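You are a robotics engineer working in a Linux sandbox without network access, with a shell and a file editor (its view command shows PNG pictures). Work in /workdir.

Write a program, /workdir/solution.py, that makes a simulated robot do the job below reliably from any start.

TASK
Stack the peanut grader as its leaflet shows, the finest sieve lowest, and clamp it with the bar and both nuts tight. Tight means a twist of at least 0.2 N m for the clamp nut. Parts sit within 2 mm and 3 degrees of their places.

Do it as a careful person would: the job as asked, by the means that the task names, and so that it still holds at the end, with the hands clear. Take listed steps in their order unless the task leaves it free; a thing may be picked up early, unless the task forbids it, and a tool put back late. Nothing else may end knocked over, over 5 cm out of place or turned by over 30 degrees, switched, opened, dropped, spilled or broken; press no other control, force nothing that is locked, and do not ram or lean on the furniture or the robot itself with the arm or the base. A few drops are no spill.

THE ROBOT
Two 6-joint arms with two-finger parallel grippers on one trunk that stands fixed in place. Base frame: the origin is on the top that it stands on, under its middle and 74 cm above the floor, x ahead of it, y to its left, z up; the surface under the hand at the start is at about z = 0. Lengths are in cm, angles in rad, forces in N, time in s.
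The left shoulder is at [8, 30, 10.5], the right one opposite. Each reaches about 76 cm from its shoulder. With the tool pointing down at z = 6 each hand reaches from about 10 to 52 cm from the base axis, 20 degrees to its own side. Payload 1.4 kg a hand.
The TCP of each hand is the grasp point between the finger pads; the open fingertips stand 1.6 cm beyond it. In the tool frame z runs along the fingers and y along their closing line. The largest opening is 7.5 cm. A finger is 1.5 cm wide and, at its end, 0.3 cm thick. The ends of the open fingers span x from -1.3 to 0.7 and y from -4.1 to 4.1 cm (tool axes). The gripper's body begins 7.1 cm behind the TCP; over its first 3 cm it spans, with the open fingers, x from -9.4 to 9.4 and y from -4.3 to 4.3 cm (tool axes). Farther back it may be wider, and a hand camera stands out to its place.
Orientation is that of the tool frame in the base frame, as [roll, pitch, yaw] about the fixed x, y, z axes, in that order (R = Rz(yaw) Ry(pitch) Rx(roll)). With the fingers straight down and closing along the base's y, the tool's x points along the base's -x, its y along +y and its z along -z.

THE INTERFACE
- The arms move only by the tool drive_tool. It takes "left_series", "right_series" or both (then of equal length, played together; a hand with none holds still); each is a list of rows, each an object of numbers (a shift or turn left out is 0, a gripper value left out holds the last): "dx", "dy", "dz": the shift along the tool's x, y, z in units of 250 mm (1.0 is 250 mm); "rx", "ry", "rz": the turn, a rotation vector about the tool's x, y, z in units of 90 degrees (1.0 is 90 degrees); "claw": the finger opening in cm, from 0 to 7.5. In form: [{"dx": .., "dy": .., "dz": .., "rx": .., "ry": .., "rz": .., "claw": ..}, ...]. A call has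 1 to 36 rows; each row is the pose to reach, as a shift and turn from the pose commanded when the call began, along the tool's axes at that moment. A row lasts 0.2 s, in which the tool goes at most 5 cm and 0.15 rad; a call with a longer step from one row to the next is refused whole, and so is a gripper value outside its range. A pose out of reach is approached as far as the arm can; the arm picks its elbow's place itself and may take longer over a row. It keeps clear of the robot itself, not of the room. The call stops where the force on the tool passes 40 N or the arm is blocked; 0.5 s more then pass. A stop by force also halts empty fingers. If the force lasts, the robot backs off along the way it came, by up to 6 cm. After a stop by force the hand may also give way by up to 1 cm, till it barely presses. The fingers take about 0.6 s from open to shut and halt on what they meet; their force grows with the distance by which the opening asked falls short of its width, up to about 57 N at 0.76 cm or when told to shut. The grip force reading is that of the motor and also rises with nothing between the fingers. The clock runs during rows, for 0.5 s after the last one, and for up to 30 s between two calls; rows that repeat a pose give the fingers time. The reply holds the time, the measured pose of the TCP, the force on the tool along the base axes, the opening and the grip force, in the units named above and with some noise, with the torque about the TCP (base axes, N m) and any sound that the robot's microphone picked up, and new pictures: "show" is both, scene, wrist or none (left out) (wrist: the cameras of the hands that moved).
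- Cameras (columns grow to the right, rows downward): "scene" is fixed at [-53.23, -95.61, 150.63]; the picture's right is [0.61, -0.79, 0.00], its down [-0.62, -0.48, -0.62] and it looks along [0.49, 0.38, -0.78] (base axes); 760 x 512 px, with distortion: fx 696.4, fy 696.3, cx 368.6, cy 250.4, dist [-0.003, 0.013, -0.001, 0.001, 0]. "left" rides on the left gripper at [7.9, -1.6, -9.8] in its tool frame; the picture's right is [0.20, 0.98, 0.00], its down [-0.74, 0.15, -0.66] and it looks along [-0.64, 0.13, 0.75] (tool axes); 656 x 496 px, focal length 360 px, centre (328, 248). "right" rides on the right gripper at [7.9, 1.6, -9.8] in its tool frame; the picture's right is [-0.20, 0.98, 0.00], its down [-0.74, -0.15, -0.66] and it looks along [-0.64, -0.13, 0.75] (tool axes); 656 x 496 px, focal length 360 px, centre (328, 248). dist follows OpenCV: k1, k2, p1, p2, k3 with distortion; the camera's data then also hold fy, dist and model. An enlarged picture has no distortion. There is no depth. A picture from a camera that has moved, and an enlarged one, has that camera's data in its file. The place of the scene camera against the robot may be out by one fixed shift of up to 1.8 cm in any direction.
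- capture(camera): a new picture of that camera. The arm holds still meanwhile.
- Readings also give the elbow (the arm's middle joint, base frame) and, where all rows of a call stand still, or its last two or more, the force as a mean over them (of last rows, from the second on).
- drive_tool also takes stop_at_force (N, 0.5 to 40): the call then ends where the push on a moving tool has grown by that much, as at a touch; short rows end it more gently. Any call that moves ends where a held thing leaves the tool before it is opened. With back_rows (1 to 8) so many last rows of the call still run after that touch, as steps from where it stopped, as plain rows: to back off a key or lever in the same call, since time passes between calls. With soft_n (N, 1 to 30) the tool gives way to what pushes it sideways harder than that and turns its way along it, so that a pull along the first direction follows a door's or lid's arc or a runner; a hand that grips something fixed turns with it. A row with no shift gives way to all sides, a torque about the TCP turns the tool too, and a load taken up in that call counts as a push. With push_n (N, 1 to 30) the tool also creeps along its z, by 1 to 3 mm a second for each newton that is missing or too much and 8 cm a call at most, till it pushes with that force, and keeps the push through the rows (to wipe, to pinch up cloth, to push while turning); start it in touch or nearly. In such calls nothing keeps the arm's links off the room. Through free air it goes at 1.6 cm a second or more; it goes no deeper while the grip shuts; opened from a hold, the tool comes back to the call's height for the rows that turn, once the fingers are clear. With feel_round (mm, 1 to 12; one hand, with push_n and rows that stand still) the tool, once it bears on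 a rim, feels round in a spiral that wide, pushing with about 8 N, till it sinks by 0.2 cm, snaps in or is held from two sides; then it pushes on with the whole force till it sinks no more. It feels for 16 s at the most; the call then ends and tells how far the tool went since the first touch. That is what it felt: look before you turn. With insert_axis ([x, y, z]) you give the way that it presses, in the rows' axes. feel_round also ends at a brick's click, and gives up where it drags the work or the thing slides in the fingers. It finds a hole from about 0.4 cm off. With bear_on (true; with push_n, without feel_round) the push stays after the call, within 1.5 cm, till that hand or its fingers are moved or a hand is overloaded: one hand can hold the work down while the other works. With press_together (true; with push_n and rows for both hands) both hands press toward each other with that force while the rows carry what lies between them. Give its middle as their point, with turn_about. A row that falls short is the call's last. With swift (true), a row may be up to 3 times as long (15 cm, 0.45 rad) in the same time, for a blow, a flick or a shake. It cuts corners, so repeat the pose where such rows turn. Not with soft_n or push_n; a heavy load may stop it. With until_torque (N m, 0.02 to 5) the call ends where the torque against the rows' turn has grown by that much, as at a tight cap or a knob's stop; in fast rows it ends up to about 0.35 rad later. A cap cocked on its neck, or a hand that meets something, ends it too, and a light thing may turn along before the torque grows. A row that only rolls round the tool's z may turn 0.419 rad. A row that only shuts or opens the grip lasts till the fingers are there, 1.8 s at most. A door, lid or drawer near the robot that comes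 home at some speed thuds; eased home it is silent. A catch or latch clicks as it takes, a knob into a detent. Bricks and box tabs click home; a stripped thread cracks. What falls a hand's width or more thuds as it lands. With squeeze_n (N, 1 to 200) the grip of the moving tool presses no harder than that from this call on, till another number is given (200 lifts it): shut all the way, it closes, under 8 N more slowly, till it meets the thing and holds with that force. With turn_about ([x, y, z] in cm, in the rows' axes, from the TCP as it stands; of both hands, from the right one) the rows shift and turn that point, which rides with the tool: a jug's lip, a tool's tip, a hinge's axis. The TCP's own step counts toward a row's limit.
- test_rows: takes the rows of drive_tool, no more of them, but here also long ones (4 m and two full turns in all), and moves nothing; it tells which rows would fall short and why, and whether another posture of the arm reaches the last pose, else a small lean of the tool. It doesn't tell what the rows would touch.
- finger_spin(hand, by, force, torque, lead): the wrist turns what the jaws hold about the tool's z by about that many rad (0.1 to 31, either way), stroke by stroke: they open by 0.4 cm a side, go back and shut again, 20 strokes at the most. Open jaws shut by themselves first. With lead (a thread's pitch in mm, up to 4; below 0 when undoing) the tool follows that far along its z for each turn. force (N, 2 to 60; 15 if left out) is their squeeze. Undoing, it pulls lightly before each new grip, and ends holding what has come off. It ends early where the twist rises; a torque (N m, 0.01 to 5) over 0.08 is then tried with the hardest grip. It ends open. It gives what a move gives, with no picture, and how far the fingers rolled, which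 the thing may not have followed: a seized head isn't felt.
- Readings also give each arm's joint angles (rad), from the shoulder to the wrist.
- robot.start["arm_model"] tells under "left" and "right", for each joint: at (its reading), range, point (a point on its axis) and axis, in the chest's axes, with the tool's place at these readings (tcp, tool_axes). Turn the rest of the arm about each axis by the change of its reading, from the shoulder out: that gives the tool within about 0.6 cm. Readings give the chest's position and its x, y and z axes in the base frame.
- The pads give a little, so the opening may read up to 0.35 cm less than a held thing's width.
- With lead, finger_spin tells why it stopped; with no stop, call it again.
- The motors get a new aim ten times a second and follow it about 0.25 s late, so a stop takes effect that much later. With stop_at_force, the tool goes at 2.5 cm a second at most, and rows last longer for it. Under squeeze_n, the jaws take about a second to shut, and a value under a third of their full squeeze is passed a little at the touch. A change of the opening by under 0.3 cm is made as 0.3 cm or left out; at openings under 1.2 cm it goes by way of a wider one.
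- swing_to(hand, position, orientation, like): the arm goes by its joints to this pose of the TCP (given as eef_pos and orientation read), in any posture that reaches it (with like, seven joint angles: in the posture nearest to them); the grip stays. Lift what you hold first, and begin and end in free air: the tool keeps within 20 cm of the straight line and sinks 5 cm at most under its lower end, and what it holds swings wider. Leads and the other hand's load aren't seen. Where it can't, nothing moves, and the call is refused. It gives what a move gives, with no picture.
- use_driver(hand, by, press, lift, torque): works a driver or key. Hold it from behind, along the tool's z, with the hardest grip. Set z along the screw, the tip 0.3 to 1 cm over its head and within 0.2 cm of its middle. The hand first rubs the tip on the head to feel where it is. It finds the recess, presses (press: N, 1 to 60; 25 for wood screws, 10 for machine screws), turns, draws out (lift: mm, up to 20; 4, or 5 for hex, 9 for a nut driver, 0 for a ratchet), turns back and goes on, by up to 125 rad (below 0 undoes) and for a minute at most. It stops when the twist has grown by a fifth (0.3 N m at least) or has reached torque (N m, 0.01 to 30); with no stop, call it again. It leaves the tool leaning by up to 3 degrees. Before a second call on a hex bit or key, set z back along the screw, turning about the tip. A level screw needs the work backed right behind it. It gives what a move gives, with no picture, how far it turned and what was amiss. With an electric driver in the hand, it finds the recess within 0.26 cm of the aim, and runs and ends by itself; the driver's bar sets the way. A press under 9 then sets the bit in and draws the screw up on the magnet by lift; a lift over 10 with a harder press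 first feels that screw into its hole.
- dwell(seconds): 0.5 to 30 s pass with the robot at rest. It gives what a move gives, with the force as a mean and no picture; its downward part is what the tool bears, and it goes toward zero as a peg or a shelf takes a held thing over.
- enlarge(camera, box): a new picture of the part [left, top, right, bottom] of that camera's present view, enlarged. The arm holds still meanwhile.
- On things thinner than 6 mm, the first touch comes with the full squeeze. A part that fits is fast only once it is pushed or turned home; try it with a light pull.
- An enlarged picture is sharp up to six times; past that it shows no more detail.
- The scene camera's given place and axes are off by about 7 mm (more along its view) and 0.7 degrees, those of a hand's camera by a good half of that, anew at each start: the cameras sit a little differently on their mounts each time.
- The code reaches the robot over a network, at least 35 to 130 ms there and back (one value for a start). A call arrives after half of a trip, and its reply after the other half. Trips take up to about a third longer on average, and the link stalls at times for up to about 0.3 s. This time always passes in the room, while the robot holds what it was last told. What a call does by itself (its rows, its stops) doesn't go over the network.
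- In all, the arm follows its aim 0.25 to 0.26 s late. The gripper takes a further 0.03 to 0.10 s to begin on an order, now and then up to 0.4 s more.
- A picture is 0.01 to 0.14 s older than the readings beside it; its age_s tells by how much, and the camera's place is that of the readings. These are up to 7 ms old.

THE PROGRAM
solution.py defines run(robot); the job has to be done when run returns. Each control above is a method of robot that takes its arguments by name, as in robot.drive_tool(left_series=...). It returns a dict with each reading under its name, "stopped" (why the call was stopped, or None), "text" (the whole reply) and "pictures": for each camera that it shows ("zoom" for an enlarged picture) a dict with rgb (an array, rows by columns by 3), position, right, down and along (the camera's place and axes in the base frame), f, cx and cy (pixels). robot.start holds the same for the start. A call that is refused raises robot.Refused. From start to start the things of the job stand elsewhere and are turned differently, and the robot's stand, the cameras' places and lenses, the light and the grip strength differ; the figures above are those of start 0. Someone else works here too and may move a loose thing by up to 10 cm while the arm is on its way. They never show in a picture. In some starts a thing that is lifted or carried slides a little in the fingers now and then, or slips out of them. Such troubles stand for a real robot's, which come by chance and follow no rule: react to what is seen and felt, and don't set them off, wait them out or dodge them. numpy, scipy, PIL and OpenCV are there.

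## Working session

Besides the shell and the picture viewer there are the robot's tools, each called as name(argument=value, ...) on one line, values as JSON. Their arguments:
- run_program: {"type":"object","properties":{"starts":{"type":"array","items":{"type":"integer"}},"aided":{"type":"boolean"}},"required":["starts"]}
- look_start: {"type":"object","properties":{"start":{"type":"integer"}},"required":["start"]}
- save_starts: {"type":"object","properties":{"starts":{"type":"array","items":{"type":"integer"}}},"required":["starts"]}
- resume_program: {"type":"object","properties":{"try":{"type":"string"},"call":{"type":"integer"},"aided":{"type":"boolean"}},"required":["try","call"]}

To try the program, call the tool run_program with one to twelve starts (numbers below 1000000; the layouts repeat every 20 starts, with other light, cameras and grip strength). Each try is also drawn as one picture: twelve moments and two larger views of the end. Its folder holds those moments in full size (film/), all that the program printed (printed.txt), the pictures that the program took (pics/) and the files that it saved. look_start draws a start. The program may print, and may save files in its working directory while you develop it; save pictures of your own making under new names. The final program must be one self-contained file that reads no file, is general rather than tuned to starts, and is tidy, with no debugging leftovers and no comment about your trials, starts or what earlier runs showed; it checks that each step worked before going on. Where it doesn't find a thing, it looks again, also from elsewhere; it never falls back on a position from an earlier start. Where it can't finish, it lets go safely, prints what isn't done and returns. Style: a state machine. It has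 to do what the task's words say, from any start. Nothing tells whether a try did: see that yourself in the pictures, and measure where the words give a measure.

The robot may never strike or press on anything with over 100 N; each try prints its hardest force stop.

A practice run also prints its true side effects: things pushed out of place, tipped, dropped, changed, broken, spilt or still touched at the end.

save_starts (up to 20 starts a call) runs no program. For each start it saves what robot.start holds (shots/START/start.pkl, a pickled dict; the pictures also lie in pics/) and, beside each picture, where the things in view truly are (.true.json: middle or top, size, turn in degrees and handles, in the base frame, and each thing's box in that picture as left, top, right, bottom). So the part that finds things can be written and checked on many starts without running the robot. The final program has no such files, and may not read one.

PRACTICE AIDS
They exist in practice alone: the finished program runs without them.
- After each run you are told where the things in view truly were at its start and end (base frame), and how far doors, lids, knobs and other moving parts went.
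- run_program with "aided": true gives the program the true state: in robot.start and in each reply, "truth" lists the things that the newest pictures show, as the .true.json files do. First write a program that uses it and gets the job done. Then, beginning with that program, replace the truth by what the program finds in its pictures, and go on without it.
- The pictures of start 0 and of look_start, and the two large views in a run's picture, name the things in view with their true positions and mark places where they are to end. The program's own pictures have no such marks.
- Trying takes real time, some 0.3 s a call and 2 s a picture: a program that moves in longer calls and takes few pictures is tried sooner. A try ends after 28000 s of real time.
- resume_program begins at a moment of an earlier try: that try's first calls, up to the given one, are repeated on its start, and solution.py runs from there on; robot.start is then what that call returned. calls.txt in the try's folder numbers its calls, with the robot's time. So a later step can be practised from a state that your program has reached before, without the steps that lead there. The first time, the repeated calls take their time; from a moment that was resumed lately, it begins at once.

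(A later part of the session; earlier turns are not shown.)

```bash
cd /workdir; sed -n 322,385p src/80_job.py; cat src/60_arm.py
```

```text
        """Hover just above the goal till the picture shows the part square over it, or the bar beside it."""
        arm, name = self.plan.arm, self.name
        on_studs = self.plan.final and name not in STACK
        hover, tolerance = (self.gap() + 0.45) * UP, 0.08 if on_studs else 0.12
        if on_studs and name == "bar":
            hover, tolerance = (self.gap() + BAR_HOVER) * UP + beside(arm.hand, self.target), 0.3
        for attempt in range(7):
            error = self.sight(sure=name != "bar") + np.r_[hover, 0, 0, 0]
            if norm(error[:2]) < tolerance + 0.015 * attempt and abs(error[2]) < 0.25 and norm(error[3:]) < (1.2 + 0.4 * attempt) * DEG:
                break
            if norm(error[:3]) > 0.4:
                arm.line(shifted(self.target, hover), 0.6)
            arm.settle(shifted(self.target, hover), 0.05, 5)
        return self.lower if not on_studs else self.thread if name == "bar" else self.start_nut

    def lower(self):
        """Bring the part down onto its seat and check that it got there."""
        arm = self.plan.arm
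        arm.line(shifted(self.target, -0.35 * UP), 0.3, free=False)
        self.eyes.calibration.loosen(0.05, 0.3 * DEG)
        if self.plan.final:
            self.plan.goal = flat(0, 0, self.plan.goal[2, 3])
        error = self.sight()
        if self.standing(error) > max(0.3, self.gap() - 0.12):
            return self.try_again(error)
        if self.name in STACK[1:] and norm(error[:2]) > 0.1:
            return self.centre
        arm.relax()
        return self.release

    def centre(self):
        """Hold a part that has gone in just off its seat, and bring it onto the stand's axis."""
        arm = self.plan.arm
        arm.line(shifted(self.target, 0.2 * UP), 0.3, free=False)
        for _ in range(2):
            arm.settle(shifted(self.target, 0.2 * UP), 0.05, 5)
            error = self.sight()
            if norm(error[:2]) < 0.09 and error[2] > -0.4:
                break
        return self.release if error[2] > -0.45 else self.try_again(error)

    def try_again(self, error):
        """Lift a part that did not go in clear of its seat."""
        self.note_setback()
        rise = self.gap() + 1.2 + error[2] + SHAPES[self.name].radius * norm(error[3:5])
        self.plan.arm.line(shifted(self.plan.arm.tool, max(rise, 1.2) * UP), 0.5)
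        self.plan.troubles += 1
        if self.plan.troubles > 4:
            raise Trouble(f"the {self.name} does not go in")
        return self.align

    def thread(self):
        """Press the bar lightly onto the studs' tips; till it sinks, slide it lengthwise, which the picture tells least well."""
        arm, gap = self.plan.arm, self.gap()
        arm.line(shifted(self.target, (gap + BAR_HOVER) * UP), 0.6)
        for height in (1.1, 0.5, 0.5, 0.5):
            arm.settle(shifted(self.target, (gap + height) * UP), 0.05, 6)
            error = self.sight(sure=False)
            if height < 1 and self.astray(error) < 0.12:
                break
        self.eyes.calibration.loosen(0.05, 0.3 * DEG)
        for slide in (0, 0.3, 0, -0.3, -0.6, -0.3, 0, 0.3, 0.6):
            if self.astray(error) > 0.7 + abs(slide) or norm(error[3:5]) > 5 * DEG:
                break
# ---------------------------------------------------------------------------------------------------
# Driving the arms

FRICTION = np.array([0.006, 0.022, 0.02, 0.023, 0.018, 0.016])
GIVE = np.array([0.3, 0.3, 0.3, 3.1, 3.1, 3.1]) * 1e-3
MASSES = {"bar": 0.39, "pan": 0.24, "lid": 0.2, **dict.fromkeys(SIEVES, 0.12), **dict.fromkeys(NUTS, 0.03)}
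SQUEEZE = 200
MISHAPS = ("out of reach", "leant on")


def usual_lags(hand, joints):
    """How far the joints trail their commands, going down and up; the shoulder does so the more, the more it bears."""
    shoulder, _, _, wrist, _ = skeleton(hand, joints)[1]
    torque = 0.105 * UPPER_ARM * np.sin(joints[1]) + 0.205 * norm((wrist - shoulder)[:2])
    lags = np.array([-FRICTION, FRICTION]) - [0, 0, 0.003, 0.003, 0, 0]
    lags[:, 1] = -0.007 - 0.003 * abs(torque), 0.007 + 0.0015 * abs(torque)
    return lags


class Arm:
    """One arm. Its joints are soft, so commands lead the wanted angles by what friction holds back.

    Both arms share the record of their commanded poses, as a stop of either resets both.
    """

    def __init__(self, robot, hand, commands):
        self.robot, self.hand, self.reply, self.commands = robot, hand, robot.start, commands
        picture = robot.start["pictures"][hand]
        self.given_mount = inverse(self.reading) @ camera_pose(picture)
        self.mount, self.offsets = self.given_mount, np.zeros(6)
        self.gains = white_balance(picture["rgb"])
        self.extra_lags = np.zeros((2, 6))
        self.load = None

    @property
    def reading(self):
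        rot = Rotation.from_euler("xyz", self.reply[self.hand + "_orientation"]).as_matrix()
        return pose(rot, self.reply[self.hand + "_eef_pos"])

    @property
    def joints(self):
        return joints_for(self.hand, self.reading)

    @property
    def tool(self):
        """Where the tool truly is, as far as the calibration knows."""
        return forward(self.hand, self.joints + self.offsets)

    @property
    def opening(self):
        return self.reply[self.hand + "_opening"]

    @property
    def twist(self):
        """The torque on the tool about the vertical."""
        return self.reply[self.hand + "_wrist_torque"][2]

    def commanded(self):
        """The commanded pose; where that is unknown, the arm is first told to stay as it is."""
        if self.hand not in self.commands:
            here, keys = self.reading, ("_eef_pos", "_orientation", "_joint angles")
            position, orientation, like = (list(self.reply[self.hand + key]) for key in keys)
            try:
                self.reply = self.robot.swing_to(hand=self.hand, position=position, orientation=orientation, like=like)
            except self.robot.Refused:
                pass
            self.commands[self.hand] = here
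        return self.commands[self.hand]

    def lags(self, joints):
        return usual_lags(self.hand, joints) + self.extra_lags

    def sag(self, joints):
        """How far commands must lead the joints to bear the load's weight."""
        if self.load is None:
            return np.zeros(6)
        heights = (forward(self.hand, joints + 1e-4 * np.eye(7, 6)) @ self.load.frame)[:, 2, 3]
        return MASSES[self.load.name] * GIVE * (heights[:6] - heights[6]) / 1e-4

    def send(self, commands, claw=None, **options):
        commands = through(self.commanded(), commands, 4.5, 0.14)
        for first in range(0, len(commands), 36):
            batch = commands[first:first + 36]
            steps = offset(np.eye(4), inverse(self.commanded()) @ batch) / ([25] * 3 + [np.pi / 2] * 3)
            rows = [dict(zip(("dx", "dy", "dz", "rx", "ry", "rz"), step.tolist())) for step in steps]
            if claw is not None:
                rows[0]["claw"] = float(claw)
            self.reply = self.robot.drive_tool(**{self.hand + "_series": rows}, **options)
            self.commands[self.hand] = batch[-1]
            mishap = self.reply["stopped"] or next((words for words in MISHAPS if words in self.reply["text"]), None)
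            if mishap:
                self.commands.clear()
                raise Trouble(f"{self.hand} arm: {mishap}")

    def follow(self, tools, free=True):
        """Move through true tool poses. In free air, the friction is learnt from where the joints come to rest."""
        aims = joints_for(self.hand, np.asarray(tools)) - self.offsets
        if joint_margin(aims).min() < min(0, joint_margin(self.joints)) - 0.03:
            raise Trouble(f"the {self.hand} hand does not reach that far")
        push = joints_for(self.hand, self.commanded()) - self.joints - self.sag(self.joints)
        held, run, commands = self.joints, np.zeros(6), []
        for aim in aims:
            change = np.where(np.abs(aim - held) > 0.0015, aim - held, 0)
            push = np.where(change == 0, 0.5 * push, np.choose(change > 0, self.lags(aim)))
            run, held = np.where(run * change > 0, run, 0) + change, held + change
            commands.append(np.clip(held + push + self.sag(aim), JOINT_LOW + 0.01, JOINT_HIGH - 0.01))
        self.send(forward(self.hand, np.array(commands + commands[-1:] * 2)))
        if free:
            if norm(self.tool[:3, 3] - tools[-1][:3, 3]) > 2.0:
                raise Trouble(f"the {self.hand} hand is held back")
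            observed = commands[-1] - self.joints - self.sag(self.joints) - usual_lags(self.hand, self.joints)
            sound = (np.array([-run, run]) > 0.012) & (np.abs(observed) < FRICTION)
            self.extra_lags += 0.45 * sound * (observed - self.extra_lags)

    def line(self, goal, shift=1.5, free=True):
        self.follow(straight(self.tool, goal, shift), free)

    def settle(self, goal, tolerance=0.07, tries=5):
        """Creep up on a pose in free air. A twitch of the last joint makes the arm take even the smallest step."""
        aim = joints_for(self.hand, goal) - self.offsets
        limits, sag = usual_lags(self.hand, aim) + np.outer([-1.15, 1.15], FRICTION), self.sag(aim)
        for _ in range(tries):
            error = offset(self.tool, goal)
            if norm(error[:3] * [1, 1, 0.5]) < tolerance and norm(error[3:]) < 0.003 + tolerance / 10:
                break
            short = aim - self.joints
            push = joints_for(self.hand, self.commanded()) - self.joints - sag
            lag = np.choose(short > 0, self.lags(aim))
            push = np.where(np.abs(short) > 0.0017, np.where(push / lag > 0.7, push, 0.7 * lag) + 0.75 * short, 0.6 * push)
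            push = np.clip(push, *limits)
            twitch = np.copysign(0.022, push) * (np.arange(6) == 5)
            self.send(forward(self.hand, self.joints + sag + np.array([push, push - twitch, push])))

    def feel_round(self, force):
        """Press the load down and feel round with it till it sinks."""
        self.relax()
        down = self.commanded()[:3, :3].T @ -UP
        self.reply = self.robot.drive_tool(**{self.hand + "_series": [{}] * 3}, push_n=force, feel_round=5, insert_axis=down.tolist())
        self.commands.clear()

    def relax(self):
        """Stop pushing: command the pose that the arm has."""
        self.send([self.reading])

    def open(self, opening):
        if abs(self.opening - opening) > 0.25:
            self.send([self.commanded()] * 2, claw=opening, squeeze_n=SQUEEZE)

    def shut(self, squeeze=SQUEEZE):
        self.send([self.commanded()] * 2, claw=0, squeeze_n=squeeze)

    def shot(self, picture, masked=True):
        tool = self.tool
        shot = Shot(picture, tool @ self.mount, self.gains)
        shot.arm, shot.joints = self, self.joints
        in_front = False
        if self.load is not None and self.load.name == "bar":
            in_front = shot.silhouette(apply(tool @ self.load.frame, BAR_CORNERS), 14)
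        for hull in gripper_hulls(self.opening) if masked else ():
            is_far = hull[:, 1].min() * self.mount[1, 3] < 0 < hull[:, 1].min() * hull[:, 1].max()
            shot.free[shot.silhouette(apply(tool, hull), 5) & ~np.logical_and(in_front, is_far)] = 0
        return shot

    def look(self):
        self.send([self.commanded()], show="wrist")
        return self.shot(self.reply["pictures"][self.hand])


class Calibration:
    """A Kalman filter over each arm's joint offsets and camera mount, and the stand's place and turn."""

    def __init__(self, world):
        self.world = world
        self.state = np.zeros(27)
        self.covariance = np.diag(np.square(([0.03] * 6 + [0.35] * 3 + [0.009] * 3) * 2 + [1, 1, 1]))

    @staticmethod
    def part(arm):
        return slice(0, 12) if arm.hand == "left" else slice(12, 24)

    def tool(self, shot, state):
        return forward(shot.arm.hand, shot.joints + state[..., self.part(shot.arm)][..., :6])

    def camera(self, shot, state):
        return self.tool(shot, state) @ nudged(shot.arm.given_mount, state[..., self.part(shot.arm)][..., 6:])

    @staticmethod
    def stand(state):
        return flat(state[..., 24], state[..., 25], BOARD_TOP, state[..., 26])

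    def reset_stand(self, frame, shift, yaw):
        """Start anew from a guess at the stand's pose."""
        self.state[24:] = *frame[:2, 3], bearing(frame[:3, 0])
        self.covariance[24:], self.covariance[:, 24:] = 0, 0
        self.covariance[24:, 24:] = np.diag(np.square([shift, shift, yaw]))
        self.publish()

    def loosen(self, shift, yaw):
        """Allow for the stand having been pushed a little."""
        self.covariance[24:, 24:] += np.diag(np.square([shift, shift, yaw]))

    def linearised(self, shot, expected, seen, state):
        """The misfit between a frame that the state expects and the camera saw, its slopes, and the joints' play."""
        states = state + 1e-5 * np.vstack([np.zeros(27), np.eye(27)])
        misfits = offset(expected(states), self.camera(shot, states) @ inverse(shot.camera) @ seen)
        slopes = (misfits[1:] - misfits[0]).T / 1e-5
        joints = slopes[:, self.part(shot.arm)][:, :6]
        return misfits[0], slopes, joints @ joints.T * 0.003 ** 2 + spread(0.04, 0.04, 0.15, 0.15)

    def doubt(self, shot):
        """The covariance of the stand's pose as a shot would show it."""
        _, slopes, play = self.linearised(shot, self.stand, self.stand(self.state), self.state)
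        return slopes @ self.covariance @ slopes.T + play

    def observe(self, shot, expected, fit):
        state = self.state
        for _ in range(3):
            misfit, slopes, play = self.linearised(shot, expected, fit.frame, state)
            gain = self.covariance @ slopes.T @ np.linalg.inv(slopes @ self.covariance @ slopes.T + play + 2 * fit.covariance)
            state = self.state - gain @ (misfit + slopes @ (self.state - state))
        self.state, self.covariance = state, self.covariance - gain @ slopes @ self.covariance
        self.publish()

    def publish(self):
        world = self.world
        for arm in world.arms.values():
            own = self.state[self.part(arm)]
            arm.offsets, arm.mount = own[:6], nudged(arm.given_mount, own[6:])
        if "stand" in world.things:
            change = self.stand(self.state) @ inverse(world.things["stand"])
            for name in ["stand"] + world.built:
                world.things[name] = change @ world.things[name]
```

```bash
cd /workdir; cat src/70_eyes.py; cat lib/dev.py
```

```text
# ---------------------------------------------------------------------------------------------------
# Finding and measuring things

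VIEWS = 3


def is_sound(fit, matched=0.45, seen=0.2):
    return fit.matched > matched and fit.seen > seen and fit.evidence > 0.55 * fit.seen and not fit.mistaken


def is_there(fit, seen=0.2, matched=0.72):
    """Whether a thing is where it was expected; if its edges fit well, colours that it mirrors do not count against it."""
    is_sharp = fit.matched > matched and fit.seen > seen and fit.sharpness > 0.4 * fit.seen
    return is_sound(fit, seen=seen) or is_sharp and not fit.mistaken


def best_of(fits):
    return max((fit for fit in fits if fit is not None), key=lambda fit: fit.merit, default=None)


def closest_of(fits):
    return max(fits, key=lambda fit: fit.closeness)


class Eyes:
    """Keeps the world's things up to date from the three cameras."""

    def __init__(self, robot, world):
        self.robot, self.world = robot, world
        self.calibration = Calibration(world)
        picture = robot.start["pictures"]["scene"]
        self.scene_camera, self.scene_gains = camera_pose(picture), white_balance(picture["rgb"])

    def without_robot(self, shot):
        """Blank the arms in a shot; a hand's own gripper is blanked already."""
        for arm in self.world.arms.values():
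            links, gripper = arm_balls(arm.hand, arm.joints + arm.offsets, arm.opening)
            shot.blank_balls(links if arm is shot.arm else np.vstack([links, gripper]))
        return shot

    def overview(self, count=2):
        """The work area from the scene camera, put together from count by count enlarged pictures."""
        whole = self.robot.start["pictures"]["scene"]
        size = np.array(whole["rgb"].shape[1::-1])
        middle, half = self.area()
        corners = np.column_stack(grid(*np.transpose([middle - half, middle + half]), [0, 5]))
        pixels = np.clip(Shot(whole, self.scene_camera, self.scene_gains).pixels(corners), 0, size)
        span = size * np.clip((np.ptp(pixels, axis=0) / size).max(), 0.4, 1)
        first, tile = np.clip((pixels.min(0) + pixels.max(0) - span) / 2, 0, size - span), span / count
        tiles = [[self.robot.enlarge(camera="scene", box=np.r_[corner, corner + tile].tolist())["pictures"]["zoom"]
                  for corner in (first + tile * [column, row] for column in range(count))] for row in range(count)]
        rgb = np.vstack([np.hstack([picture["rgb"] for picture in row]) for row in tiles])
        return self.without_robot(Shot(tiles[0][0] | {"rgb": rgb}, self.scene_camera, self.scene_gains))

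    def area(self):
        """The middle and the half sides of the rectangle in which things may lie."""
        if "board" not in self.world.things:
            return WORK_MIDDLE, WORK_HALF
        return np.array([WORK_MIDDLE[0], self.world.things["board"][1, 3]]), np.array([WORK_HALF[0], 49.0])

    def recall(self, shots):
        """The shots, with their cameras where the calibration now puts them."""
        for shot in shots:
            shot.camera = self.calibration.camera(shot, self.calibration.state)
        return shots

    def calibrate_mount(self, arm, picture):
        shapes = {"fingers": finger_shape(arm.opening)}
        shot = arm.shot(picture, masked=False)
        fit = locate(shot, {"fingers": arm.tool}, ["fingers"], spread(0.45, 0.45, 0.7, 0.7), shapes=shapes)
        if fit.matched > 0.5:
            self.calibration.observe(shot, lambda state: self.calibration.tool(shot, state), fit)

    def find_stand(self, shots):
        """Find the stand anywhere in the shots, and learn from all that show it."""
        fits = {}
        for shot in shots:
            guesses = scan([shot], "stand", WORK_MIDDLE + [4, 0], (14, 35), BOARD_TOP, 3)
            fits[shot] = best_of(self.fit_stand(shot, {"stand": guess}) for guess in guesses)
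        shots = sorted((shot for shot in shots if fits[shot] is not None), key=lambda shot: -fits[shot].merit)
        if not shots or not is_sound(fits[shots[0]], 0.55, 0.4):
            raise Trouble("the stand is not in sight")
        frame = fits[shots[0]].frame
        self.world.things["stand"] = flat(*frame[:2, 3], BOARD_TOP, bearing(frame[:3, 0]))
        self.calibration.reset_stand(frame, 5.0, 8 * DEG)
        for shot in shots:
            self.learn_stand(*self.recall([shot]), may_have_moved=False)

    def fit_stand(self, shot, scene):
        """Fit the stand, with what is built on it, from a rough guess."""
        names, fits = list(scene), []
        for doubt in (spread(1.5, 1.2, 2.5, 5), spread(0.7, 0.7, 2, 3)):
            fits.append(locate(shot, scene | self.carried(shot.arm), names, doubt))
            scene = {name: fits[-1].frame @ inverse(scene["stand"]) @ scene[name] for name in names}
        return best_of(fits)

    def see_stand(self, shot, bare):
        """Fit the stand, bare or with what is built on it, where it is expected."""
        scene = self.world.things | self.carried(shot.arm)
        names = [name for name in ["stand"] + self.world.built * (not bare)
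                 if name not in NUTS and shot.shows(apply(scene[name], SHAPES[name].edges[0][:, :3])).mean() > 0.2]
        if "stand" not in names:
            scene["posts"], names = scene.pop("stand"), ["posts"] + names
        doubt = 2 * self.calibration.doubt(shot) + spread(0.1, 0.05, 0.2, 0.4)
        fit = locate(shot, scene, names, doubt)
        if fit.matched < 0.7 and fit.seen > 0.2:
            wider = locate(shot, scene, names, 4 * doubt)
            return wider if wider.closeness > fit.closeness + 0.1 and wider.matched > max(fit.matched, 0.55) else fit
        return fit

    def seek_stand(self, shot, may_have_moved):
        """Look for the stand all round the place where it was thought to be."""
        things, calibration = self.world.things, self.calibration
        stand, fits = things["stand"], []
        for guess in [stand] + scan([shot], "stand", stand[:2, 3], (14, 14), BOARD_TOP):
            guess = flat(*guess[:3, 3], bearing(stand[:3, 0]) + wrap(offset(stand, guess)[5], np.pi))
            fits.append(self.fit_stand(shot, {name: guess @ inverse(stand) @ things[name] for name in ["stand"] + self.world.built}))
        fit = best_of(fits)
        if not is_sound(fit, 0.55):
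            return None
        step = offset(stand, fit.frame)
        if step @ np.linalg.solve(calibration.doubt(shot) + fit.covariance, step) > 30:
            if not (may_have_moved and is_sound(fit, 0.6, 0.3)):
                return None
            calibration.reset_stand(fit.frame, 3.0, 5 * DEG)
        return fit

    def learn_stand(self, shot, seek=True, may_have_moved=True, bare=False):
        """Take the stand from a hand camera's shot; gives its pose as that shot shows it, or None."""
        fit = self.see_stand(shot, bare)
        if not is_there(fit, 0.1, 0.52):
            fit = self.seek_stand(shot, may_have_moved) if seek or fit.seen > 0.35 else None
        if fit is None:
            return None
        arm, mount = shot.arm, shot.arm.mount
        self.calibration.observe(shot, self.calibration.stand, fit)
        if arm.load is not None:
            arm.load.frame = arm.mount @ inverse(mount) @ arm.load.frame
        old, shot.camera = shot.camera, self.calibration.camera(shot, self.calibration.state)
        return shot.camera @ inverse(old) @ fit.frame

    def find_board(self, shots):
        """Find the board under the stand, and fit it in one shot after another."""
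        things = self.world.things
        guesses = scan(self.recall(shots), "board", things["stand"][:2, 3], (14, 21), 0.0, 1)
        if not guesses:
            raise Trouble("the board is not in sight")
        things["board"], doubt = guesses[0], spread(1.5, 0.01, 0.01, 1.5)
        for shot in shots[::-1]:
            fit = locate(shot, things, ["board"], doubt + spread(0.2, 0.15, 0.15, 0.3))
            if is_sound(fit, 0.4, 0.03):
                things["board"], doubt = flat(*fit.frame[:2, 3], 0, bearing(fit.frame[:3, 0])), fit.covariance

    def align_scene_camera(self, shot):
        """Correct the scene camera's pose by board and stand, which the hands have measured; gives whether that worked."""
        for doubt in (spread(1.5, 1.5, 0.9, 0.9), spread(0.6, 0.6, 0.3, 0.3)):
            fit = locate(shot, self.world.things, ["board", "stand"], doubt, shot.camera)
            if is_sound(fit, 0.3):
                self.scene_camera = shot.camera = shot.camera @ inverse(fit.frame) @ shot.camera
        return is_sound(fit, 0.3)

    @staticmethod
    def carried(arm):
        return {} if arm.load is None else {arm.load.name: arm.tool @ arm.load.frame}

    def resting(self, name, frame, doubt=1.5):
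        """The poses in which a thing may lie at about this place: flat, or leaning on the board's edge."""
        shape, board = SHAPES[name], self.world.things["board"]
        gap = edge_gap(board, frame[:3, 3])
        overlap = (edge_gap(board, apply(frame, shape.balls[:, :3])) + shape.balls[:, 3]).max()
        x, y, yaw = *frame[:2, 3], bearing(frame[:3, 0])
        poses = [flat(x, y, BOARD_TOP if gap > -1 else 0, yaw)]
        if overlap > -0.3 * doubt and gap < doubt and name not in NUTS:
            within = apply(inverse(board), frame[:3, 3])[:2]
            axis = (BOARD_HALF - np.abs(within)).argmin()
            out = board[:3, axis] * np.sign(within[axis])
            out = out if shape.round else frame[:3, 0] * np.sign(out @ frame[:3, 0])
            poses.append(pose(upright(UP + out / shape.radius) @ turn(2, yaw), [x, y, 0.95]))
        return poses

    def verify(self, name, frame, shots, doubt):
        """Fit a guess in the shots that show it best; the scores are those of all these shots together."""
        shape, scene = SHAPES[name], self.world.things
        clear = {shot: clarity(shot, apply(frame, shape.balls[:, :3])).mean() for shot in shots}
        views = sorted((shot for shot in shots if clear[shot] > 0.05), key=lambda shot: -clear[shot])[:VIEWS]
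        fits = []
        for shot in views[:1] + views:
            pivot = pose(frame[:3, :3], centre_of(name, frame))
            fit = locate(shot, scene | {name: frame}, [name], doubt, pivot, rough=True)
            fit.frame = fit.frame @ inverse(pivot) @ frame
            if not fits or is_sound(fit) and fit.merit > best_of(fits).merit:
                frame = fit.frame
            fits.append(fit)
            doubt = np.minimum(doubt, spread(0.2 + 0.04 * shape.radius, 0.3, 4, 4))
        if not fits:
            return Fit(np.zeros(6), doubt, frame=frame)
        best, shares = best_of(fits[1:]), np.array([fit.seen for fit in fits[1:]]) + 1e-6
        matched = np.average([fit.matched for fit in fits[1:]], weights=shares)
        evidence = sum(fit.evidence for fit in fits[1:]) / shares.sum() * shares.max()
        mistaken = np.average([fit.mistaken for fit in fits[1:]], weights=shares) > 0.4
        return replace(best, evidence=evidence, matched=matched, seen=shares.max(), mistaken=mistaken)

    def search(self, name, shots, middle, half, heights=None):
        """The best fit of a loose part that lies flat, or in any way at one of some heights; or None."""
        shape = SHAPES[name]
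        if heights is None:
            guesses = [(frame, spread(0.2 + 0.1 * shape.radius, 0.2, 1 + 3 * (slant(frame) > 0), 0.01 if shape.round else 4))
                       for guess in scan(shots, name, middle, half, 0.0, 6, world=self.world) for frame in self.resting(name, guess)]
        else:
            guesses = [(frame, spread(0.2 * shape.radius, 0.2 * shape.radius, 10, 10))
                       for z in heights for frame in scan(shots, name, middle, half, z, 10, True, self.world)]
        fits = [self.verify(name, frame, shots, doubt) for frame, doubt in guesses]
        least = 0.5 if heights is None or name in NUTS else 0.6
        fits = [fit for fit in fits if is_sound(fit, least, 0.3) and fit.evidence > 1.05 * fit.seen
                and self.world.is_open(name, fit.frame) and (name in NUTS or slant(fit.frame) < TUMBLED)]
        return max(fits, key=lambda fit: fit.merit / (fit.seen + 0.3), default=None)

    def spot(self, name, shots, middle, half, heights=(0.0,)):
        """Search shots for a loose part and note its place; gives whether it was found."""
        self.world.things.pop(name, None)
        fit = self.search(name, shots, middle, half)
        if fit is None or name in NUTS and fit.matched < 0.68:
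            fit = best_of([fit, self.search(name, shots, middle, half, heights)])
        if fit is not None:
            self.world.things[name] = fit.frame
        return fit is not None

    def review(self, shot):
        """Follow up loose parts that the shot no longer shows in their places; gives whether any had moved."""
        things, moved = self.world.things, False
        for name in PARTS:
            if name in self.world.built or name not in things or things[name][2, 3] > 2 * BOARD_TOP:
                continue
            old = locate(shot, things, [name], spread(0.7, 0.3, 1, 0.01 if SHAPES[name].round else 3), rough=True)
            if old.seen > 0.5 and not is_sound(old, 0.6):
                new = self.search(name, [shot], things[name][:2, 3], (14, 14))
                if new is not None and is_sound(new, 0.6) and new.merit > old.merit + 0.6:
                    things[name], moved = new.frame, True
        return moved

    def measure(self, name, shot):
        """A close look at a part before it is gripped; gives whether it is there."""
        things, shape = self.world.things, SHAPES[name]
        frame = things[name]
        yaw = 0.01 if shape.round and slant(frame) < TUMBLED else 4

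        def near(guess):
            return locate(shot, things | {name: guess}, [name], spread(0.7, 0.3, 1 if slant(guess) < 2 * DEG else 4, yaw))

        fit = near(frame)
        if frame[2, 3] < 2 * BOARD_TOP and slant(frame) < TUMBLED and edge_gap(things["board"], frame[:3, 3]) < shape.radius + 1:
            rests = self.resting(name, fit.frame, 0.6) if is_sound(fit, 0.55) else self.resting(name, frame)
            plausible = [fit] if slant(fit.frame) < 4 * DEG or len(rests) > 1 else []
            fit = best_of([near(rest) for rest in rests] + plausible)
        if not is_sound(fit, 0.55, 0.4):
            fit = best_of([fit, locate(shot, things, [name], spread(1.3, 0.8, 7, yaw))])
        if name in NUTS and not is_sound(fit, 0.8, 0.4):
            fit = best_of([fit, self.search(name, [shot], frame[:2, 3], (7, 7), [0.0])])
        if is_sound(fit, 0.45, 0.3):
            things[name] = fit.frame
        return is_sound(fit, 0.45, 0.3)

    def in_hand(self, arm, shot):
        """Measure how the load lies in the fingers, allowing for more and more slip; gives whether it was seen there."""
        name = arm.load.name
        tool = shot.camera @ inverse(arm.mount)
        frame = tool @ clamped(arm.load)
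        grip = pose(frame[:3, :3], apply(tool, np.array([0, 0, 0.8])))
        axes = np.kron(np.eye(2), tool[:3, :3])
        fits = []

        def end_on(fit):
            """Seen end on, the bar's edges fall onto each other and match far too well."""
            eye = apply(inverse(fit.frame @ inverse(grip) @ frame), shot.camera[:3, 3])
            return name == "bar" and -0.4 < eye[2] < BAR_HEIGHT + 0.4

        for scale in (0.3, 1, 2, 4, 5, 6, 7)[not arm.load.measured:]:
            slide = 0.1 if name == "bar" or name in NUTS else 0.15
            slack = np.array([slide, 0.02, slide, 0.4 * DEG, 2 * DEG, 0.4 * DEG]) * scale + [0, 0.02, 0, 0.4 * DEG, 0, 0.4 * DEG]
            fits.append(locate(shot, self.world.things | {name: frame}, [name], axes @ np.diag(slack ** 2) @ axes.T, grip))
            fit = max(fits, key=lambda fit: fit.closeness - 0.3 * norm(fit.step[:3]) - end_on(fit))
            if is_there(fit) and fit.matched > (0.88 if scale < 1 else 0.8 if scale < 4 else 0.65):
                break
        if is_there(fit):
            arm.load = Load(name, inverse(tool) @ fit.frame @ inverse(grip) @ frame, True)
        return is_there(fit)

    def placed(self, name, shot, stand, expected):
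        """A part's pose on the stand, in the stand's axes, from a shot that shows the stand at that pose; or None."""
        change = stand @ inverse(self.world.things["stand"])
        scene = {other: change @ frame for other, frame in self.world.things.items()} | {name: stand @ expected}
        yaw = 0.01 if SHAPES[name].round else 2
        fit = locate(shot, scene, [name], spread(0.2, 0.2, 1.5, yaw))
        if not is_sound(fit, 0.7):
            fit = closest_of([fit, locate(shot, scene, [name], spread(0.6, 0.6, 5, 3 * yaw))])
        return inverse(stand) @ fit.frame if is_there(fit) else None
import sys,time,pickle,copy,traceback; sys.path.insert(0,'/workdir'); sys.path.insert(0,'/workdir/lib')
import main as m; from main import *
from feas import from_truth
np.set_printoptions(precision=2,suppress=True,linewidth=200)
STD=('t:','stops so far','left_','right_','chest','head pan','right joints allow','left joints allow')
LOG=None
def log(*a):
    global LOG
    if LOG is None: LOG=open('log.txt','w')
    print(*a,file=LOG,flush=True)
class Tap:
    def __init__(s,robot): s.r=robot; s.n=0; s.start=robot.start; s.Refused=robot.Refused; s.truth=robot.start.get('truth'); s.t=0
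    def __getattr__(s,k):
        f=getattr(s.r,k)
        def g(**a):
            r=f(**a); s.n+=1; x=[l for l in r['text'].split('\n') if not l.startswith(STD) and l.strip() and 'picture' not in l]; s.truth=r.pop('truth',None) or s.truth; s.t=r.get('t',s.t)
            if k not in('capture','enlarge') and (x or r['stopped']): log(f'      [{s.n} {k}]',r['stopped'],' | '.join(x)[:300])
            return r
        return g
SHOTS=[]
def extra(shot):
    a=getattr(shot,'arm',None)
    return a and dict(command=None if a.hand not in a.commands else joints_for(a.hand,a.commands[a.hand]),reply={k:v for k,v in a.reply.items() if k.startswith(a.hand)},mount=a.mount,given=a.given_mount,offsets=a.offsets,load=a.load and (a.load.name,a.load.frame))
def install(tap):
    init=Shot.__init__
    def shot_init(s,p,c,g):
        init(s,p,c,g); s.id=len(SHOTS); s.call=tap.n; s.truth=tap.truth; SHOTS.append(None)
    Shot.__init__=shot_init
    loc=m.locate
    def locate_(shot,scene,names,cov,frame=None,shapes=SHAPES,rough=False):
        f=loc(shot,scene,names,cov,frame,shapes,rough); f.shot=shot.id
        if SHOTS[shot.id] is None:
            SHOTS[shot.id]=1; pickle.dump(dict(jpg=cv2.imencode('.png',shot.rgb)[1],f=shot.focal,c=shot.centre+.5,gains=shot.gains,free=np.packbits(shot.free),hand=getattr(getattr(shot,'arm',None),'hand','scene'),truth=shot.truth,call=shot.call,joints=getattr(shot,'joints',None),extra=extra(shot)),open(f's{shot.id}.pkl','wb'))
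        pickle.dump((shot.id,shot.camera,dict(scene),list(names),cov,frame,None if shapes is SHAPES else shapes,copy.copy(f)),open('fits.pkl','ab')); locate_.n+=1
        log(f'        fit {locate_.n-1} s{shot.id} {names[0]}{"+" if len(names)>1 else ""} ev {f.evidence:.2f} cl {f.closeness:.2f} m {f.matched:.2f} seen {f.seen:.2f} step {f.step[:3]} {f.step[3:]/DEG}')
        return f
    locate_.n=0; m.locate=locate_
def errors(job,tap,names=None):
    if not tap.truth: return ''
    L=from_truth(tap.start['truth'])|from_truth(tap.truth) if not job.world.built else from_truth(tap.truth); out=[]
    L|={k:v for k,v in from_truth(tap.start['truth']).items() if k in NUTS and not job.world.built}
    for n,T in job.world.things.items():
        if names and n not in names: continue
        c=[L[k] for k in (NUTS if n in NUTS else [n]) if k in L]
        if c:
            e=min((T[:3,3]-x[:3,3] for x in c),key=norm); out.append(f'{n} {e}')
    return ' '.join(out)
def true_rel(tap,name):
    """true pose of a part in the true stand's axes"""
    if not tap.truth: return ''
    L=from_truth(tap.truth)
    c=[k for k in (NUTS if name in NUTS else [name]) if k in L]
    if 'stand' in L: tap.stand=L['stand']
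    if not c or not hasattr(tap,'stand'): return ''
    k=max(c,key=lambda k:L[k][2,3]); return f'TRUE {apply(inverse(tap.stand),L[k][:3,3])} tilt {slant(L[k])/DEG:.0f}'
def snapshot(job):
    w=job.world
    return dict(things=dict(w.things),built=list(w.built),state=job.eyes.calibration.state.copy(),cov=job.eyes.calibration.covariance.copy(),scene=job.eyes.scene_camera,sg=job.eyes.scene_gains,
      arms={h:dict(extra_lags=a.extra_lags.copy(),command=a.commands.get(h),load=a.load,gains=a.gains,given_mount=a.given_mount) for h,a in w.arms.items()},tight=list(job.tight),stops=dict(job.stops),name=job.name,pictures=job.robot.start['pictures'])
MOVES=[]; T0=time.time()
def instrument(tap,stop=None):
    def wrapm(cls,n,post):
        f=getattr(cls,n)
        def g(s,*a,**k):
            r=f(s,*a,**k); post(s,r,*a); return r
        g.__name__=n; setattr(cls,n,g)
    wrapm(Job,'sight',lambda s,r:log(f'    sight [{tap.n}] {r[:3]} {r[3:]/DEG} load {s.plan.arm.load.frame[:3,3]} F {s.plan.arm.reply[s.plan.arm.hand+"_wrist_force"]} {true_rel(tap,s.name)}'))
    wrapm(Eyes,'placed',lambda s,r,n,*a:log(f'    placed [{tap.n}] {n}',None if r is None else f'{r[:3,3]} tilt {slant(r)/DEG:.1f}',true_rel(tap,n)))
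    wrapm(Arm,'shut',lambda s,r,*a:log(f'    shut [{tap.n}] {s.opening}'))
    pt=m.plan_transfer
    def pt_(*a,f=pt):
        p=f(*a); log(f'    plan {p.name} {p.arm.hand} lean {p.lean/DEG:.0f} side {p.side} pick {p.heading/DEG:.0f} place {to_params(p.goal@p.hold)[3:5]/DEG} final {p.final} goal {p.goal[:3,3]} slant {slant(p.goal)/DEG:.0f}'); return p
    m.plan_transfer=pt_; pr=m.plan_righting; m.plan_righting=lambda *a:pt_(*a,f=pr)
    bs=m.best_stroke
    def bs_(*a):
        r=bs(*a); log(f'    stroke {r.arm.hand} lean {r.lean/DEG:.0f} {r.first/DEG:.0f}..{r.last/DEG:.0f} merit {r.merit:.1f}'); return r
    m.best_stroke=bs_
    ro=World.route
    def ro_(s,arm,goal,want):
        try: return ro(s,arm,goal,want)
        except Trouble:
            pickle.dump((s.things,s.built,{h:(a.tool,a.offsets,a.mount,a.opening,a.load) for h,a in s.arms.items()},arm.hand,goal,want),open(f'route{tap.n}.pkl','wb')); raise
    World.route=ro_
    fo=Arm.follow
    def fo_(s,t,free=True):
        fo(s,t,free)
        if not free and len(t)<=3 and s.opening<2.9 and s.load is None: log(f'    piece [{tap.n}] twist {s.twist} F {s.reply[s.hand+"_wrist_force"]} grip {s.reply[s.hand+"_grasp_force"]} lag {offset(s.tool,t[-1])[:3]} {offset(s.tool,t[-1])[5]/DEG:.1f}')
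    Arm.follow=fo_
    wrapm(Arm,'feel_round',lambda s,r,*a:log(f'    felt [{tap.n}] t={tap.t:.0f}'))
    rl=Arm.relax
    def rl_(s):
        log(f'    relax [{tap.n}] twist {s.twist} F {s.reply[s.hand+"_wrist_force"]} grip {s.reply[s.hand+"_grasp_force"]}'); rl(s)
    Arm.relax=rl_
    wrapm(Job,'take_nut',lambda s,r:log(f'    idle {s.spin.idles} drift {s.spin.drift}'))
    sd=Arm.send; se=Arm.settle
    def sd_(s,c,*a,**k):
        q0=s.joints; sd(s,c,*a,**k); MOVES.append((tap.n,s.hand,q0,joints_for(s.hand,np.asarray(c)),s.joints,getattr(s,'aim',None)))
    def se_(s,goal,*a):
        s.aim=joints_for(s.hand,goal)-s.offsets; n=tap.n; e0=offset(s.tool,goal); se(s,goal,*a); s.aim=None; e=offset(s.tool,goal)
        log(f'        settle {tap.n-n} calls {e0[:3]} -> {e[:3]} {e[3:]/DEG}')
    Arm.send=sd_; Arm.settle=se_
def drive(robot,stop=lambda job,name:False,resume=None):
    tap=Tap(robot)
    if resume: tap.start=dict(robot.start,pictures=pickle.load(open(resume,'rb')).get('pictures') or pickle.load(open('/workdir/shots/19/start.pkl','rb'))['pictures'])
    install(tap); instrument(tap); job=Job(tap); st=job.lift_hands; seq=[]
    if resume:
        S=pickle.load(open(resume,'rb')); w=job.world; w.things=S['things']; w.built=S['built']; job.tight=S['tight']; c=job.eyes.calibration; c.state=S['state']; c.covariance=S['cov']
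        job.eyes.scene_camera=S['scene']; job.calibrated=True; job.eyes.scene_gains=S['sg']
        for h,a in w.arms.items(): a.__dict__.update(S['arms'][h])
        for n in ['stand']+w.built:
            T=w.things[n]; w.things[n]=flat(*T[:2,3],BOARD_TOP+PLATE_TOP+NESTING*STACK.index(n) if n in STACK else T[2,3],bearing(T[:3,0]))
        c.publish(); st=job.choose
    try:
      while st is not None:
        nm=st.__name__
        if nm=='choose': pickle.dump(snapshot(job),open(f'snap{tap.n}.pkl','wb'))
        if stop(job,nm): break
        log(f'{nm} {job.name} [{tap.n}] t={tap.t:.0f} cpu={time.process_time():.0f} real={time.time()-T0:.0f}'); seq.append((nm,job.name))
        try: st=st()
        except (Trouble,tap.Refused) as e:
            log('  TROUBLE',e); print(f'[{tap.n}] {nm}: {e}'); job.trouble,st=e,job.recover
        if nm in('take_stock','survey'): log('  ',errors(job,tap,None if nm=='take_stock' else ['stand','board']),'MISSING',[n for n in PARTS if n not in job.world.things])
    except Exception: traceback.print_exc(file=sys.stdout); log(traceback.format_exc())
    pickle.dump(MOVES,open('moves.pkl','wb'))
    if tap.truth:
        tap.capture(camera='scene'); L=from_truth(tap.truth)
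        if 'stand' in L: print('END',' '.join(f"{n[:3]} {apply(inverse(L['stand']),L[n][:3,3])+[0,0,.05]}" for n in PARTS if n in L))
    print('built',len(job.world.built),'tight',len(job.tight),'setbacks',job.setbacks,'calls',tap.n,'t',tap.t,f'cpu {time.process_time():.0f}')
    return job
def quick_nuts():
    tn=Job.turn_nut
    def turn_nut(s):
        if s.spin.count<2: return tn(s)
        arm=s.spin.stroke.arm; s.see_nut(arm); s.tight.append(s.name); arm.line(shifted(arm.tool,2.5*UP)); return s.choose
    Job.turn_nut=turn_nut
def pack(sh): return dict(png=cv2.imencode('.png',sh.rgb)[1],f=sh.focal,c=sh.centre+.5,gains=sh.gains,free=np.packbits(sh.free),camera=sh.camera,hand=getattr(sh.arm,'hand','scene'))
def stock_dump():
    """stop after take_stock and save all that it works on"""
    sp=Eyes.spot; keep={}
    def spot(s,name,shots,*a):
        if not keep:
            s.robot.capture(camera='scene'); keep['x']=1
            pickle.dump(dict(shots=[pack(x) for x in shots],small=pack(s.overview(1)),things=dict(s.world.things),truth=s.robot.truth,arms={h:(a.tool,a.offsets,a.mount) for h,a in s.world.arms.items()}),open('stock.pkl','wb'))
        return sp(s,name,shots,*a)
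    Eyes.spot=spot
def which(robot):
    """the snapshot that belongs to the moment this run was resumed from"""
    import glob,re
    t=robot.start.get('t',0)
    if t<1: return None
    here={h:np.array(robot.start[h+'_eef_pos']) for h in SIDE}; best=(9,None)
    for f in glob.glob('/workdir/runs/0[3-9]*/log.txt')+glob.glob('/workdir/runs/1*/log.txt'):
        for n,tt in re.findall(r'^choose .*\[(\d+)\] t=(\d+)',open(f).read(),re.M):
            if abs(int(tt)-t)<1.1:
                p=f.replace('log.txt',f'snap{n}.pkl'); S=pickle.load(open(p,'rb'))
                d=sum(norm(S['arms'][h]['command'][:3,3]-here[h]) for h in SIDE if S['arms'][h]['command'] is not None)
                best=min(best,(d,p))
    print('resume',best); return best[1]
def force_find():
    """after the first stop of the bar on the knob, pretend that it was not seen"""
    rl=Job.release; done=[]
    def release(s):
        r=rl(s)
        if s.name=='bar' and not s.plan.final and s.plan.goal[2,3]>9 and not done: done.append(1); return s.find
        return r
    Job.release=release
def bias_bar(b):
    """spoil the lengthwise estimate of the bar over the studs"""
    st=Job.seat_tool
    def seat_tool(s,stand):
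        return st(s,stand@flat(b,0,0) if s.name=='bar' and s.plan.final else stand)
    Job.seat_tool=seat_tool
```

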